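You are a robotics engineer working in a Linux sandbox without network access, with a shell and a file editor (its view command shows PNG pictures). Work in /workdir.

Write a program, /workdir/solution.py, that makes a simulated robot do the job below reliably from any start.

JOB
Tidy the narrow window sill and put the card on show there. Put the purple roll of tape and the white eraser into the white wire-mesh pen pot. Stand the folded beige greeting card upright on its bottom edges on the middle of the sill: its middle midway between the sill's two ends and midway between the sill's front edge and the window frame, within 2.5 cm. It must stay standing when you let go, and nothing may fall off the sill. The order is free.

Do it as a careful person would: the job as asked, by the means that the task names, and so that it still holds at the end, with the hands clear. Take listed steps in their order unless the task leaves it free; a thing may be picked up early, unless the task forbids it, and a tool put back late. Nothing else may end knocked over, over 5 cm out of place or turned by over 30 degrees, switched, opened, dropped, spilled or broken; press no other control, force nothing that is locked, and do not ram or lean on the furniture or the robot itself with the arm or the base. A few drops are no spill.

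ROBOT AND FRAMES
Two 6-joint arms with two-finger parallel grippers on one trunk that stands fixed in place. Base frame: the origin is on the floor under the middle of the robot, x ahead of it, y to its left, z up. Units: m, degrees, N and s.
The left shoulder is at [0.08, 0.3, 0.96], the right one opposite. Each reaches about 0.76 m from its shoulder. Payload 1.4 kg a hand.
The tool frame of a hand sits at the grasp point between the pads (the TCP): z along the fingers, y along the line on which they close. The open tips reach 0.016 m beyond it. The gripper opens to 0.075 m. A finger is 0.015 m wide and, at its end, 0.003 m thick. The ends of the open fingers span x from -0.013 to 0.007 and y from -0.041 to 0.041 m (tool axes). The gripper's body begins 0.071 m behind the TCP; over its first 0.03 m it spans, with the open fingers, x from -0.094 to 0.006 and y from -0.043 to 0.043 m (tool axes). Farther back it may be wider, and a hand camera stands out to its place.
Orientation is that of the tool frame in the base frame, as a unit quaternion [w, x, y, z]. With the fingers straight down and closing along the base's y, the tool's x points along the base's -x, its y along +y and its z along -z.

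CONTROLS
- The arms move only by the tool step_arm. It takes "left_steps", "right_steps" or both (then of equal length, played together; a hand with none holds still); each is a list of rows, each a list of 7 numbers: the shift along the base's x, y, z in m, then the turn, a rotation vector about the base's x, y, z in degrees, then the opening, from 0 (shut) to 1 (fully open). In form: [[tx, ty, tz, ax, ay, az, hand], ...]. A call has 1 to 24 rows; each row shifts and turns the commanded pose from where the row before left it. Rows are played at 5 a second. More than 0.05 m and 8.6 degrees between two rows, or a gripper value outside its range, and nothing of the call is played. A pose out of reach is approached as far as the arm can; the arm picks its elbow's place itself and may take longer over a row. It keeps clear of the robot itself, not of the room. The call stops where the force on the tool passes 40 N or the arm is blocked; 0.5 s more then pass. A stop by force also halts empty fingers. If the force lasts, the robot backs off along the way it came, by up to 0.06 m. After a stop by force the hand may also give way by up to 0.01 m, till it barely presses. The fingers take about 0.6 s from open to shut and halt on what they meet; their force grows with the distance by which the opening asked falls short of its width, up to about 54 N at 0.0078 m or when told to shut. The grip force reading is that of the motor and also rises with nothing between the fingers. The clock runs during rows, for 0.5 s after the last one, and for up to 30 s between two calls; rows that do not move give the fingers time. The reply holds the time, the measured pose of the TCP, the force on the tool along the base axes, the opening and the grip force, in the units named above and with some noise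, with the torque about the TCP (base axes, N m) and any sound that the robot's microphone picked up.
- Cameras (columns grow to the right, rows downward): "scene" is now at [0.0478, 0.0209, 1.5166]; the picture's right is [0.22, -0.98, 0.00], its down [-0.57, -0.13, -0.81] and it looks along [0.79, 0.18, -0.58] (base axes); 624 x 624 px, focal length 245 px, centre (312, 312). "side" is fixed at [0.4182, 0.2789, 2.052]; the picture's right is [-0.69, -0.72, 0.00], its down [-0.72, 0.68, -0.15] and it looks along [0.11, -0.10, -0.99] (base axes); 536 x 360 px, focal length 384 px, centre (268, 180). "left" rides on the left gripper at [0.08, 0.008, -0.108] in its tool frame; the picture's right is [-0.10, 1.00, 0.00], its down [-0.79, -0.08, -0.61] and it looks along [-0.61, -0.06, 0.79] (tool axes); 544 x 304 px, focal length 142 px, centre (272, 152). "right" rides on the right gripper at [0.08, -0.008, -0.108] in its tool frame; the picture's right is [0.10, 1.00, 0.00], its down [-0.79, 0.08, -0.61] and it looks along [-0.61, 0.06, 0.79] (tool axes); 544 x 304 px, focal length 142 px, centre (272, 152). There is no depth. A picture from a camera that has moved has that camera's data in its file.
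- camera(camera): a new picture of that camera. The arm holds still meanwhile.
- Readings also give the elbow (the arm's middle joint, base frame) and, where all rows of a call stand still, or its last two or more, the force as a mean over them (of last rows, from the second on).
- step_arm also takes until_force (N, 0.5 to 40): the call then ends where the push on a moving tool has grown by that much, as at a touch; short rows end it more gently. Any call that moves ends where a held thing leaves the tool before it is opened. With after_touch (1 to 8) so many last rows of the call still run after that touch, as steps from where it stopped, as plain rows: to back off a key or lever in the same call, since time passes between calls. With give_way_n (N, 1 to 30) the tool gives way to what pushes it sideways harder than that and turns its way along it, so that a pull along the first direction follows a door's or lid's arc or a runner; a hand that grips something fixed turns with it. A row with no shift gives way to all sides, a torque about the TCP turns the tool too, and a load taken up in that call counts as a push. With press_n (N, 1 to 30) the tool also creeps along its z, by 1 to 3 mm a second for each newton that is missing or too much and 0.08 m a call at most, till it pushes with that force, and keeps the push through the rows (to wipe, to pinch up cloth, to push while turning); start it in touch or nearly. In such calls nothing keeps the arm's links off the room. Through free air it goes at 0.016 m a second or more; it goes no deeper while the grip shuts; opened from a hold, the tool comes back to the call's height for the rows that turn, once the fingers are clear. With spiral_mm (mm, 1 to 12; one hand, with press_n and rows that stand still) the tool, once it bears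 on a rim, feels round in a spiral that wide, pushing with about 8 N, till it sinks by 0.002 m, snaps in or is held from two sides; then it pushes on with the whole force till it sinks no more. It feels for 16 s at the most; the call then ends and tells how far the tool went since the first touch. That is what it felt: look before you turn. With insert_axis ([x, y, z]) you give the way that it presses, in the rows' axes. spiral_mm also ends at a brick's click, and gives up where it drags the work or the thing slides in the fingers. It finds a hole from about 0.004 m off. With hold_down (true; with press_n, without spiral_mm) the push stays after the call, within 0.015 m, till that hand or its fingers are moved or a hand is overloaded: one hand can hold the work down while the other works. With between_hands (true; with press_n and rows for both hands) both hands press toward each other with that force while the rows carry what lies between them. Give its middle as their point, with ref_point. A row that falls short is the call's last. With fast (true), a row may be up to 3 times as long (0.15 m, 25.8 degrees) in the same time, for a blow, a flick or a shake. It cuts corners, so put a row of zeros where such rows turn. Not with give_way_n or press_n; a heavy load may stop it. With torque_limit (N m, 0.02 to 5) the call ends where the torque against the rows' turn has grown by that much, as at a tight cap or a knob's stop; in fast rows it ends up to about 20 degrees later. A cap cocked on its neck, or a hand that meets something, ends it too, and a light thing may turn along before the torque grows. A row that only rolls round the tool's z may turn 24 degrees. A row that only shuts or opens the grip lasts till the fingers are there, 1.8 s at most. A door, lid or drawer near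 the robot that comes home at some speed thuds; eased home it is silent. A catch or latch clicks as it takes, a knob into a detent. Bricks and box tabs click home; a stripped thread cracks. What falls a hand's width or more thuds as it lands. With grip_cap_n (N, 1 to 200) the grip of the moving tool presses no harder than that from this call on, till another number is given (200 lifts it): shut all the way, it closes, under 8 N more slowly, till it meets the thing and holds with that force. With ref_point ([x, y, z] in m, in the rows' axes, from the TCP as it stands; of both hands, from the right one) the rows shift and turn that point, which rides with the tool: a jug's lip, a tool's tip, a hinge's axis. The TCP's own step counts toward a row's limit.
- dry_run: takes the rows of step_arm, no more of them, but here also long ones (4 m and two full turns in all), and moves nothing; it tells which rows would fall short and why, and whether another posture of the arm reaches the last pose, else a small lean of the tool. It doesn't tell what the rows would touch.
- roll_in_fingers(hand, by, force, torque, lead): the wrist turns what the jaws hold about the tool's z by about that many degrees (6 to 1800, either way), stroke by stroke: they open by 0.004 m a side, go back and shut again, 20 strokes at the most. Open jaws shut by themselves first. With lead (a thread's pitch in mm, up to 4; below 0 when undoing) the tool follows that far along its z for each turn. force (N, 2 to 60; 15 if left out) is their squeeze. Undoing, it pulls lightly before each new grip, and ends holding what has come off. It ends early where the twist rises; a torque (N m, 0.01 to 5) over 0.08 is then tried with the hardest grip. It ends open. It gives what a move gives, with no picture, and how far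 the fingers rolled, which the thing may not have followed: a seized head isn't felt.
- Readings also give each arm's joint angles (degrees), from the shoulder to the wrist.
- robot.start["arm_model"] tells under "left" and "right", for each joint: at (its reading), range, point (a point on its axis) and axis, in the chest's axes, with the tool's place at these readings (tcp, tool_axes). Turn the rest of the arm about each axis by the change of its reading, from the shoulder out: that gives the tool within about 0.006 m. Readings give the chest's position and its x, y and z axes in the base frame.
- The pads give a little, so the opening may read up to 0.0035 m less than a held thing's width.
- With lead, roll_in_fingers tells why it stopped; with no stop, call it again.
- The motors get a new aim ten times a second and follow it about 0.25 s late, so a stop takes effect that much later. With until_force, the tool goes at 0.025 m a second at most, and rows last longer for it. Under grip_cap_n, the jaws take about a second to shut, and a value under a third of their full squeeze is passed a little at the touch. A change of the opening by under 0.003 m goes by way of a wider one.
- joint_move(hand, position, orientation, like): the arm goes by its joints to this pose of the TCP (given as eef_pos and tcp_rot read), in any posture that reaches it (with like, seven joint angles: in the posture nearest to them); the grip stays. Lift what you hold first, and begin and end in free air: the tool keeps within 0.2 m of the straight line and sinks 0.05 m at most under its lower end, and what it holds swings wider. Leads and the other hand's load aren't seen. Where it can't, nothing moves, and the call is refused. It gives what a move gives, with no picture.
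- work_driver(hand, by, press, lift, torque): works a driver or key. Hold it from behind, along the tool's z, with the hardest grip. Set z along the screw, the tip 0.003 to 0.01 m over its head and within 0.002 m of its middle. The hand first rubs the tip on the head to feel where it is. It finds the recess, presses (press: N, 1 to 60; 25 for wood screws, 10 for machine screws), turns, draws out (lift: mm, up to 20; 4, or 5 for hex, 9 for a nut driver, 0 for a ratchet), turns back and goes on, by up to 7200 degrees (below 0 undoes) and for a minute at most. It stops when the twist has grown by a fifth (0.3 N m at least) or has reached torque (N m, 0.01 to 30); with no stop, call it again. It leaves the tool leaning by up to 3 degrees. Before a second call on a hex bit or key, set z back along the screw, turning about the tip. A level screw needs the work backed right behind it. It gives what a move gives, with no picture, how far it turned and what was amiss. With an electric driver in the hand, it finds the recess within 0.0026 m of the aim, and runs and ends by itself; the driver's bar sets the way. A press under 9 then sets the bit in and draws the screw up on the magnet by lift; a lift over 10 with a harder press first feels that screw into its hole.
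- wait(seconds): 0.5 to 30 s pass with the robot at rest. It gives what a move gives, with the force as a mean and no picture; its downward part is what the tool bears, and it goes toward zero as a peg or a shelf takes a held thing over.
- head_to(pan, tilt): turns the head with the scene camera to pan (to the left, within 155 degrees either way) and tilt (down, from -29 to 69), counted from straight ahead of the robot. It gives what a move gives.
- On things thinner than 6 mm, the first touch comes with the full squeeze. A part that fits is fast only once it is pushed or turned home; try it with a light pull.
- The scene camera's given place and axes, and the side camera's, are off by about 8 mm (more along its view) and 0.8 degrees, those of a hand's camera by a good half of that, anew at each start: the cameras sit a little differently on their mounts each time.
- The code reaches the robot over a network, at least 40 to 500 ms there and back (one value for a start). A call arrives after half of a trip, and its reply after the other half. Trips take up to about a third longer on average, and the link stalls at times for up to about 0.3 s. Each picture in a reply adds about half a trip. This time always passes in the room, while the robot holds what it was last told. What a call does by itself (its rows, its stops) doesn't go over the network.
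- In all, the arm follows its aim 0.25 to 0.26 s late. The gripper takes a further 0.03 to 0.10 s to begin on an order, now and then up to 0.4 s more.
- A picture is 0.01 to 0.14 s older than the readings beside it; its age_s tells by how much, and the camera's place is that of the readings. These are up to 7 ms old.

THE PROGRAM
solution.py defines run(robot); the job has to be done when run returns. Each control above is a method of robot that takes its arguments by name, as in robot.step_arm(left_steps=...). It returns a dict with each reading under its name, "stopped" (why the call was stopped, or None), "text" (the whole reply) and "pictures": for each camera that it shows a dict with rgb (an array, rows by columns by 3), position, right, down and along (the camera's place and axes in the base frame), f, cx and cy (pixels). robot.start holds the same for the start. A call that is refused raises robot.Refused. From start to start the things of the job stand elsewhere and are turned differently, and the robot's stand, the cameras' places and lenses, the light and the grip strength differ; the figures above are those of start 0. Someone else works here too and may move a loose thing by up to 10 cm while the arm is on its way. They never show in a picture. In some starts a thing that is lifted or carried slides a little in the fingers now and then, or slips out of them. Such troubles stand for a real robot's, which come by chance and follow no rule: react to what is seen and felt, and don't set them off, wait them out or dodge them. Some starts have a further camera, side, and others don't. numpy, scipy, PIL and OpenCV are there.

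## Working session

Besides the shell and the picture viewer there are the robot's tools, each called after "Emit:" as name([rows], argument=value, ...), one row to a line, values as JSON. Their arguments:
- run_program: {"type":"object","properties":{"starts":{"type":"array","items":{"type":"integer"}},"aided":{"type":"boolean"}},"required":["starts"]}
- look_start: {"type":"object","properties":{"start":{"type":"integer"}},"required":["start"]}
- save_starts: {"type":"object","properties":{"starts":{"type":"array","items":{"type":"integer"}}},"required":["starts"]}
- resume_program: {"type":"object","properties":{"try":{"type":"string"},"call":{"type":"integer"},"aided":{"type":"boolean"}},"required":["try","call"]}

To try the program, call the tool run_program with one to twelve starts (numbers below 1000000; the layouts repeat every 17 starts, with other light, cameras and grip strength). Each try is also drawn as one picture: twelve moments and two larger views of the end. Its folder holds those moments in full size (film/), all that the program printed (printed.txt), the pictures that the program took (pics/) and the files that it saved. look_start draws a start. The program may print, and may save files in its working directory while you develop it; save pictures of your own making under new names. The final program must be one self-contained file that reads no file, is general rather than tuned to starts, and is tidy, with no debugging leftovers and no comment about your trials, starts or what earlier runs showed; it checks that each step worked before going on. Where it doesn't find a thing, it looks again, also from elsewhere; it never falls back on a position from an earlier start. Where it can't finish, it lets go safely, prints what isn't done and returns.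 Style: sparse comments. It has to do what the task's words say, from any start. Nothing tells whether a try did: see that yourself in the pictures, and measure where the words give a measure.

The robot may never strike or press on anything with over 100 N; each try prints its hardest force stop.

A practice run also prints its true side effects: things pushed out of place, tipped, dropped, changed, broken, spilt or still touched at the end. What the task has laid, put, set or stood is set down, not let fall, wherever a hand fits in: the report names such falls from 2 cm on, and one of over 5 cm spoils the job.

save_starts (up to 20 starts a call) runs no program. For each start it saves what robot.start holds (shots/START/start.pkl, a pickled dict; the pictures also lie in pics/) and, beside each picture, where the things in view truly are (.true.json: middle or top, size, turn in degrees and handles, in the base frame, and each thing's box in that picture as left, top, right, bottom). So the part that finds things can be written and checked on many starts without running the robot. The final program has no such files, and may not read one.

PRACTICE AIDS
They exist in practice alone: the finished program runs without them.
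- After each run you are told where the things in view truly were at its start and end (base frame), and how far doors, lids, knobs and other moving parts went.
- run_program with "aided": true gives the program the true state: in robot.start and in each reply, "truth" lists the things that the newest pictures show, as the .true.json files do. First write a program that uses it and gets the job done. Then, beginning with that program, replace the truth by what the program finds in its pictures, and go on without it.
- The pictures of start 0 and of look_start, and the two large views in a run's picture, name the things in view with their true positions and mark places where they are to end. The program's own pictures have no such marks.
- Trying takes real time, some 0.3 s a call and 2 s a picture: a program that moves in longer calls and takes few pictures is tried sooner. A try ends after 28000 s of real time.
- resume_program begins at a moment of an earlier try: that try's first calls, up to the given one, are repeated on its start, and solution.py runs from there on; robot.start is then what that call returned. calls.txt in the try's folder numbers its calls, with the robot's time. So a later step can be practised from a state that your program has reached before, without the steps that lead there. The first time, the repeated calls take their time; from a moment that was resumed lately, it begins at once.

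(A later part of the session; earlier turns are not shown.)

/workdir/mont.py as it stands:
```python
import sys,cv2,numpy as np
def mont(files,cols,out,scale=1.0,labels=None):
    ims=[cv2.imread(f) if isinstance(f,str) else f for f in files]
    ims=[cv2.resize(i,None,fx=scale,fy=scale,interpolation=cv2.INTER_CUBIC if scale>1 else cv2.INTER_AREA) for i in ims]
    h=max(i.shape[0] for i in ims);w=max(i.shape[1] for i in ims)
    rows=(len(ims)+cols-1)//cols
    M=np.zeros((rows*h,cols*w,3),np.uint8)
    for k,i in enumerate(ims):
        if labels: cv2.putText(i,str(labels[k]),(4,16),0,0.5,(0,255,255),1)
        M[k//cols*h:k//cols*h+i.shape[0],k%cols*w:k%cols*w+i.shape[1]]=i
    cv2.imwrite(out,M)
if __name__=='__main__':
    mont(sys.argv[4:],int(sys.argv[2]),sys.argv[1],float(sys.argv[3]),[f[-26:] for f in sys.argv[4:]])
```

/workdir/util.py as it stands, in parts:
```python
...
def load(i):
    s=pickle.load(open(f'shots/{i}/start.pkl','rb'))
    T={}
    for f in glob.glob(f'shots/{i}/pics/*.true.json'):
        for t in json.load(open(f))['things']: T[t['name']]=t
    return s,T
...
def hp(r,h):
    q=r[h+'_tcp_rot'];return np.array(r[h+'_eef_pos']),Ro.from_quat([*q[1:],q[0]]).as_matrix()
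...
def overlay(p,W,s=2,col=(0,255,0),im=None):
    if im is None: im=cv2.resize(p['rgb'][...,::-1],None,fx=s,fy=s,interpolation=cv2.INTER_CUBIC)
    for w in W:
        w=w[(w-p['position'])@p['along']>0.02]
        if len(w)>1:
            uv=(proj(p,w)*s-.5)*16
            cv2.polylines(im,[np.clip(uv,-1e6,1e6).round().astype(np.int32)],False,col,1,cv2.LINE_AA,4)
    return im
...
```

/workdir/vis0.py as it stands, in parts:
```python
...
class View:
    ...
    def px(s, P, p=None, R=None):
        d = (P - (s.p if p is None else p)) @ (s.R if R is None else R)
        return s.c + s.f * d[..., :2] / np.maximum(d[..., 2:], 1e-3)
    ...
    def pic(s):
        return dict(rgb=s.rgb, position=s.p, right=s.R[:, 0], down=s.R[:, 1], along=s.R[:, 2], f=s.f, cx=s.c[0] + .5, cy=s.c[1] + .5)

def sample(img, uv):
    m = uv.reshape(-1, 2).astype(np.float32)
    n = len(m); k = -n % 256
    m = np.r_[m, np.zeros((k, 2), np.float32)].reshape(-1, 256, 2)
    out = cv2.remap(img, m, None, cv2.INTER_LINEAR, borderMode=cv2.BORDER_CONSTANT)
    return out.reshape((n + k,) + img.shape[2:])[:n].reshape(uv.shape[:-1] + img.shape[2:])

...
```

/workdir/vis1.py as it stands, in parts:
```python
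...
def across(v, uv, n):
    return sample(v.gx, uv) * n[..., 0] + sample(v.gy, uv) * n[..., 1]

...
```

View /workdir/v/a.png

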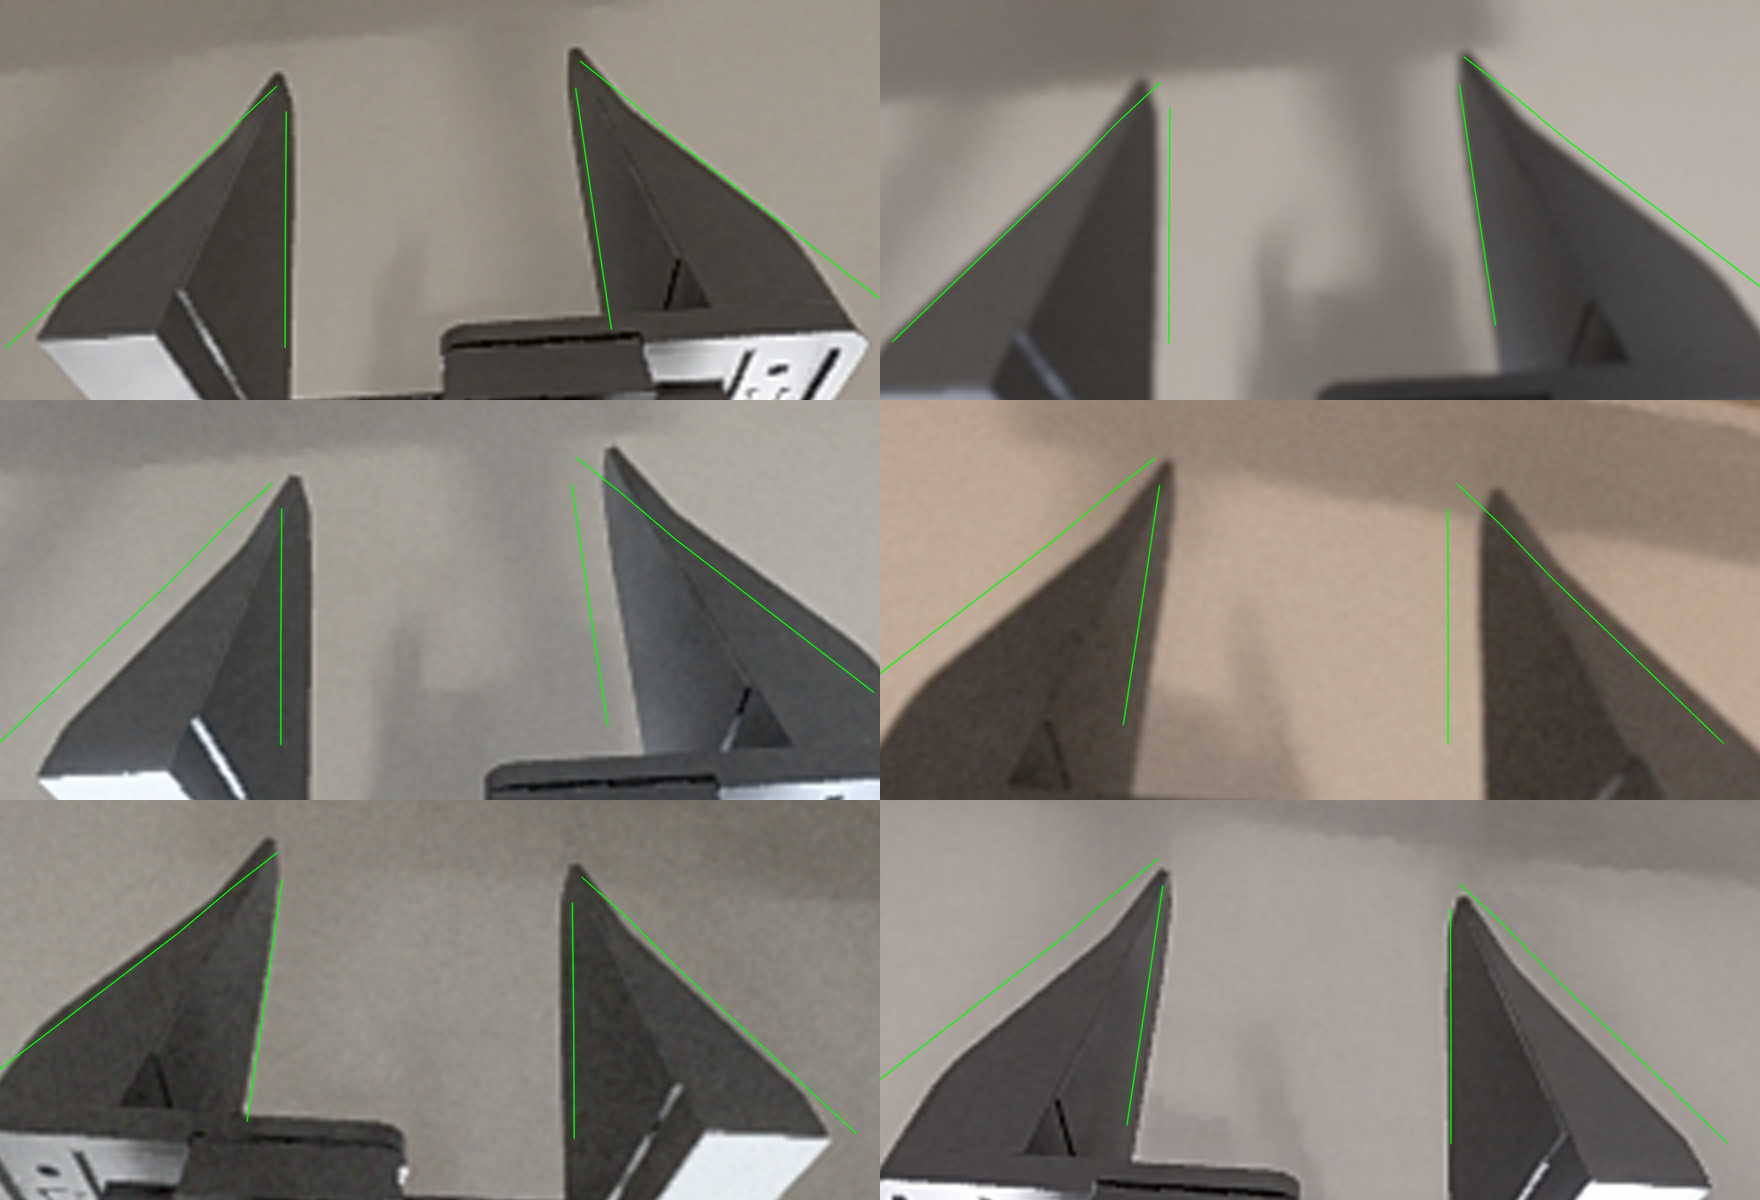

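```bash
cd /workdir; cat > vis2.py <<'E'
from vis1 import *

def grid(*axes):
    return np.stack(np.meshgrid(*axes, indexing='ij'), -1).reshape(-1, len(axes))

def climb(score, x, step, rounds=7):
    x, step = np.array(x, float), np.array(step, float)
    G = grid(*[[0, -1, 1]] * len(x))
    for _ in range(60):
        s = score(x + G * step)
        i = s.argmax()
        x = x + G[i] * step
        if i == 0:
            step = step / 2; rounds -= 1
            if not rounds: break
    return x, s[i]

def chop(P, n):
    """Cuts a polyline into short strokes (start, end)."""
    P = np.asarray(P, float)
    Q = np.concatenate([np.linspace(a, b, n + 1)[:-1] for a, b in zip(P, P[1:])] + [P[-1:]])
    return np.stack([Q[:-1], Q[1:]], 1)

def trace(v, S):
    """Middle, unit normal and length in the picture of each stroke."""
    uv = v.px(S)
    t = uv[..., 1, :] - uv[..., 0, :]
    L = np.linalg.norm(t, axis=-1) + 1e-6
    return uv.mean(-2), np.stack([-t[..., 1], t[..., 0]], -1) / L[..., None], L
E
cat > fing.py <<'E'
from util import *;from vis2 import *
F=np.array([[-.035,.0385,-.02],[-.003,.0372,.014],[.004,.0378,.016],[.005,.040,.015],[.007,.0425,0],[.007,.055,-.033]])
D=[]
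for i in range(17):
    s,T=load(i)
    for h in('left','right'):
        t,R=hp(s,h);V=View(s['pictures'][h]);V.p=(V.p-t)@R;V.R=R.T@V.R;D.append([V,np.zeros(3),h])
def sc(V,F,X):
    S=np.r_[chop(F,6),chop((F*[1,-1,1])[::-1],6)]
    uv,n,L=trace(V,S-X[:,None,None])
    return (np.tanh(-across(V,uv,n)/.25)*np.sqrt(L)).sum(1)/np.sqrt(L).sum(1)
for it in range(4):
    for d in D:
        G=grid(*[np.arange(-.016,.0161,.002)]*3)@d[0].R.T if it==0 else d[1][None]
        d[1],s=climb(lambda X:sc(d[0],F,X),G[sc(d[0],F,G).argmax()],[.001]*3);d.append(s)
    for k in range(len(F)):
        def f(X):
            o=[]
            for x in X:
                G=F.copy();G[k,1]=x[0]
                if k in(2,3):G[k,2]=x[1]
                o.append(sum(sc(d[0],G,d[1][None])[0] for d in D))
            return np.array(o)
        x,_=climb(f,F[k,1:3 if k in(2,3) else 2],[.0004]*(2 if k in(2,3) else 1),3);F[k,1:1+len(x)]=x
    X=np.array([d[1] for d in D]);print(F.tolist(),X[::2].mean(0),X[1::2].mean(0),X.std(0),min(d[-1] for d in D),np.mean([d[-1] for d in D]))
print((np.array([d[1]@d[0].R for d in D])*1000).round(1).T)
ims=[]
for d in D[:16:2]:
    V=d[0];V.p=V.p+d[1];ims.append(overlay(V.pic(),[F,F*[1,-1,1]],3)[360:600,570:1080])
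mont(ims,4,'v/a.png',.9)
E
time python3 fing.py
```

```text
[[-0.035, 0.0385, -0.02], [-0.003, 0.037099999999999994, 0.014], [0.004, 0.03640000000000001, 0.012400000000000005], [0.005, 0.0407, 0.021500000000000012], [0.007, 0.0425, 0.0], [0.007, 0.0541, -0.033]] [-0.0006 -0.001   0.0014] [ 0.0005 -0.0001  0.0027] [0.0034 0.0025 0.0045] 0.6265667858197759 0.6884992506038412
[[-0.035, 0.0385, -0.02], [-0.003, 0.037099999999999994, 0.014], [0.004, 0.0385, 0.019299999999999987], [0.005, 0.041199999999999994, 0.02030000000000001], [0.007, 0.0425, 0.0], [0.007, 0.0541, -0.033]] [-0.0008 -0.001   0.0014] [ 0.0005 -0.      0.0027] [0.0034 0.0025 0.0043] 0.6933797195668534 0.7632002939421763
[[-0.035, 0.0385, -0.02], [-0.003, 0.037099999999999994, 0.014], [0.004, 0.0392, 0.020599999999999986], [0.005, 0.04129999999999999, 0.02010000000000001], [0.007, 0.0425, 0.0], [0.007, 0.0541, -0.033]] [-0.0008 -0.001   0.0015] [ 0.0004 -0.0001  0.0028] [0.0034 0.0025 0.0043] 0.7042169213922918 0.7747990024469553
[[-0.035, 0.0385, -0.02], [-0.003, 0.037099999999999994, 0.014], [0.004, 0.0392, 0.020599999999999986], [0.005, 0.04129999999999999, 0.02010000000000001], [0.007, 0.0425, 0.0], [0.007, 0.0541, -0.033]] [-0.0008 -0.001   0.0015] [ 0.0004 -0.0001  0.0028] [0.0035 0.0025 0.0043] 0.705627152386467 0.77698317540061
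[[ 0.1 -0.8 -1.1  2.8  0.7 -1.7  1.8  3.1 -0.3 -2.  -2.7  2.1 -4.6 -0.3 -7.4  4.3 -1.5 -0.3  3.  -6.   1.3 -2.  -0.8 -0.3 -0.7  1.5  1.3  2.  -1.3
  -0.  -1.  -2.6 -1.6 -0.7]
 [ 1.  -6.2 -2.7 -3.8  4.5 -0.9 -3.9 -1.9 -2.5  0.7 -0.6 -2.7 -1.4 -3.9 -1.4 -4.3 -3.3 -0.3 -0.  -5.5 -1.9  0.7  2.6 -0.5 -0.9  1.4  2.5  0.3 -3.1
  -0.3  3.3 -2.2  3.3 -5.8]
 [-6.8 -1.3  3.5  9.5  0.5 -3.7  6.9  8.5 -2.7  5.2  8.9 -5.1 -4.6 -4.2  2.3  8.1 -1.   4.   2.2 10.1  6.2 -2.2  5.7 -2.   7.6  7.5  0.7 -1.9  2.6
   6.1 -0.4 -1.8 -1.7 -4.2]]
real	0m12.911s
user	0m12.433s
sys	0m0.725s
```

View /workdir/v/a.png

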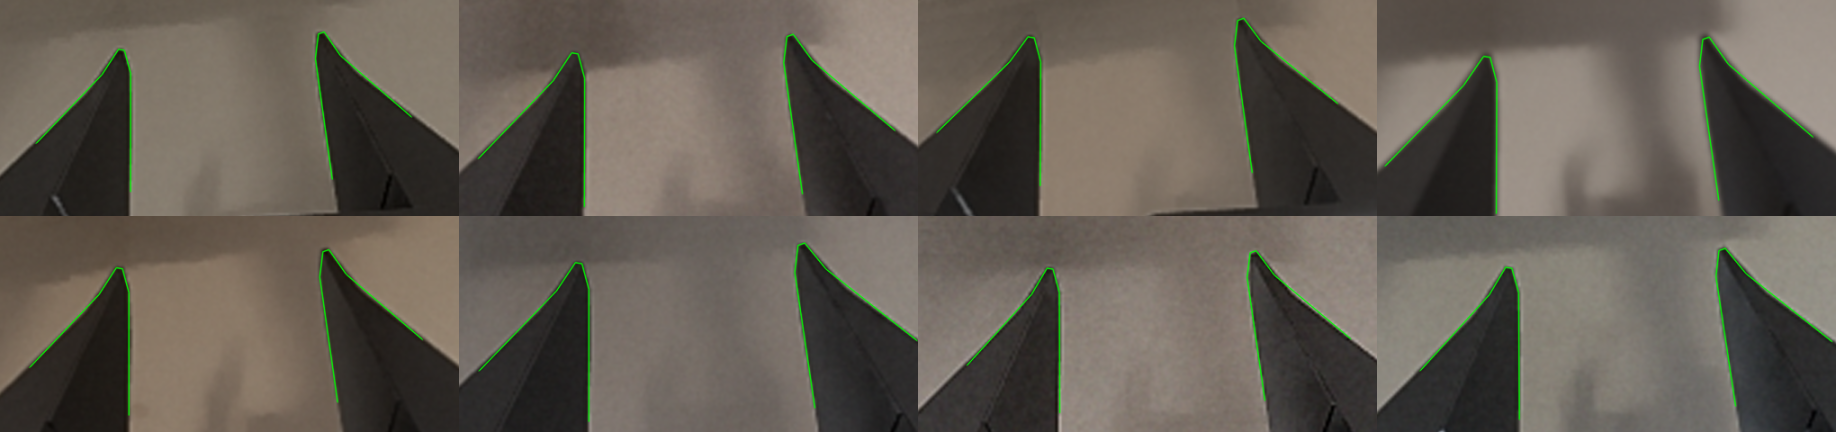

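```bash
cd /workdir; python3 -c "
from util import *;from vis2 import *
VS=pickle.load(open('VS2.pkl','rb'));ims=[]
for v in VS:
    if v['tag'] not in('scene','eraser') or v['run'][9:] not in ('3','4','6','11','14','15'):continue
    V=View(v['p'],v['cam']!='scene');V.p,V.R=v['pose']
    l=np.log(cv2.GaussianBlur(V.rgb.astype(np.float32),(0,0),.8)+20)
    ch=np.stack([l[...,0]-l[...,2],(l[...,0]+l[...,2])/2-l[...,1]],-1)
    P=np.r_[grid(np.arange(-.05,.08,.01),np.arange(-.6,.6,.02),[0]),grid([.085],np.arange(-.6,.6,.01),[.015,.03])]+v['o']
    uv=V.px(P);m=sample(V.rgb,uv).max(1);ok=(m>40)&(m<235)
    w=np.median(sample(ch,uv)[ok],0);print(v['run'],v['tag'],w)
    c=(ch-w)*np.clip((252-V.rgb.max(2,keepdims=True).astype(float))/20,0,1)
    o=[V.rgb[...,::-1]]+[np.repeat(np.clip(128+c[...,k:k+1]*s,0,255).astype(np.uint8),3,2) for k,s in((0,250),(1,800))]
    if v['tag']=='scene':
        a=V.px(v['o']+[-.07,.6,0]);o=[x[int(a[1])-80:int(a[1])+10,40:584] for x in o]
    else:o=[x[::-1,::-1][110:260] for x in o]
    ims.append(np.concatenate(o,1))
cv2.imwrite('v/a.png',np.concatenate(ims))
"
```

```text
004_start11 scene [-0.0656 -0.0386]
004_start11 eraser [ 0.0808 -0.0114]
004_start14 scene [ 0.1625 -0.0337]
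004_start14 eraser [ 0.1492 -0.0226]
004_start15 scene [ 0.1706 -0.0041]
004_start15 eraser [ 0.1347 -0.0096]
004_start3 scene [-0.1947 -0.0161]
004_start3 eraser [-0.0108  0.0129]
004_start4 scene [ 0.151  -0.0314]
004_start4 eraser [ 0.1454 -0.0124]
004_start6 scene [ 0.046  -0.0059]
004_start6 eraser [ 0.1118 -0.0012]
```

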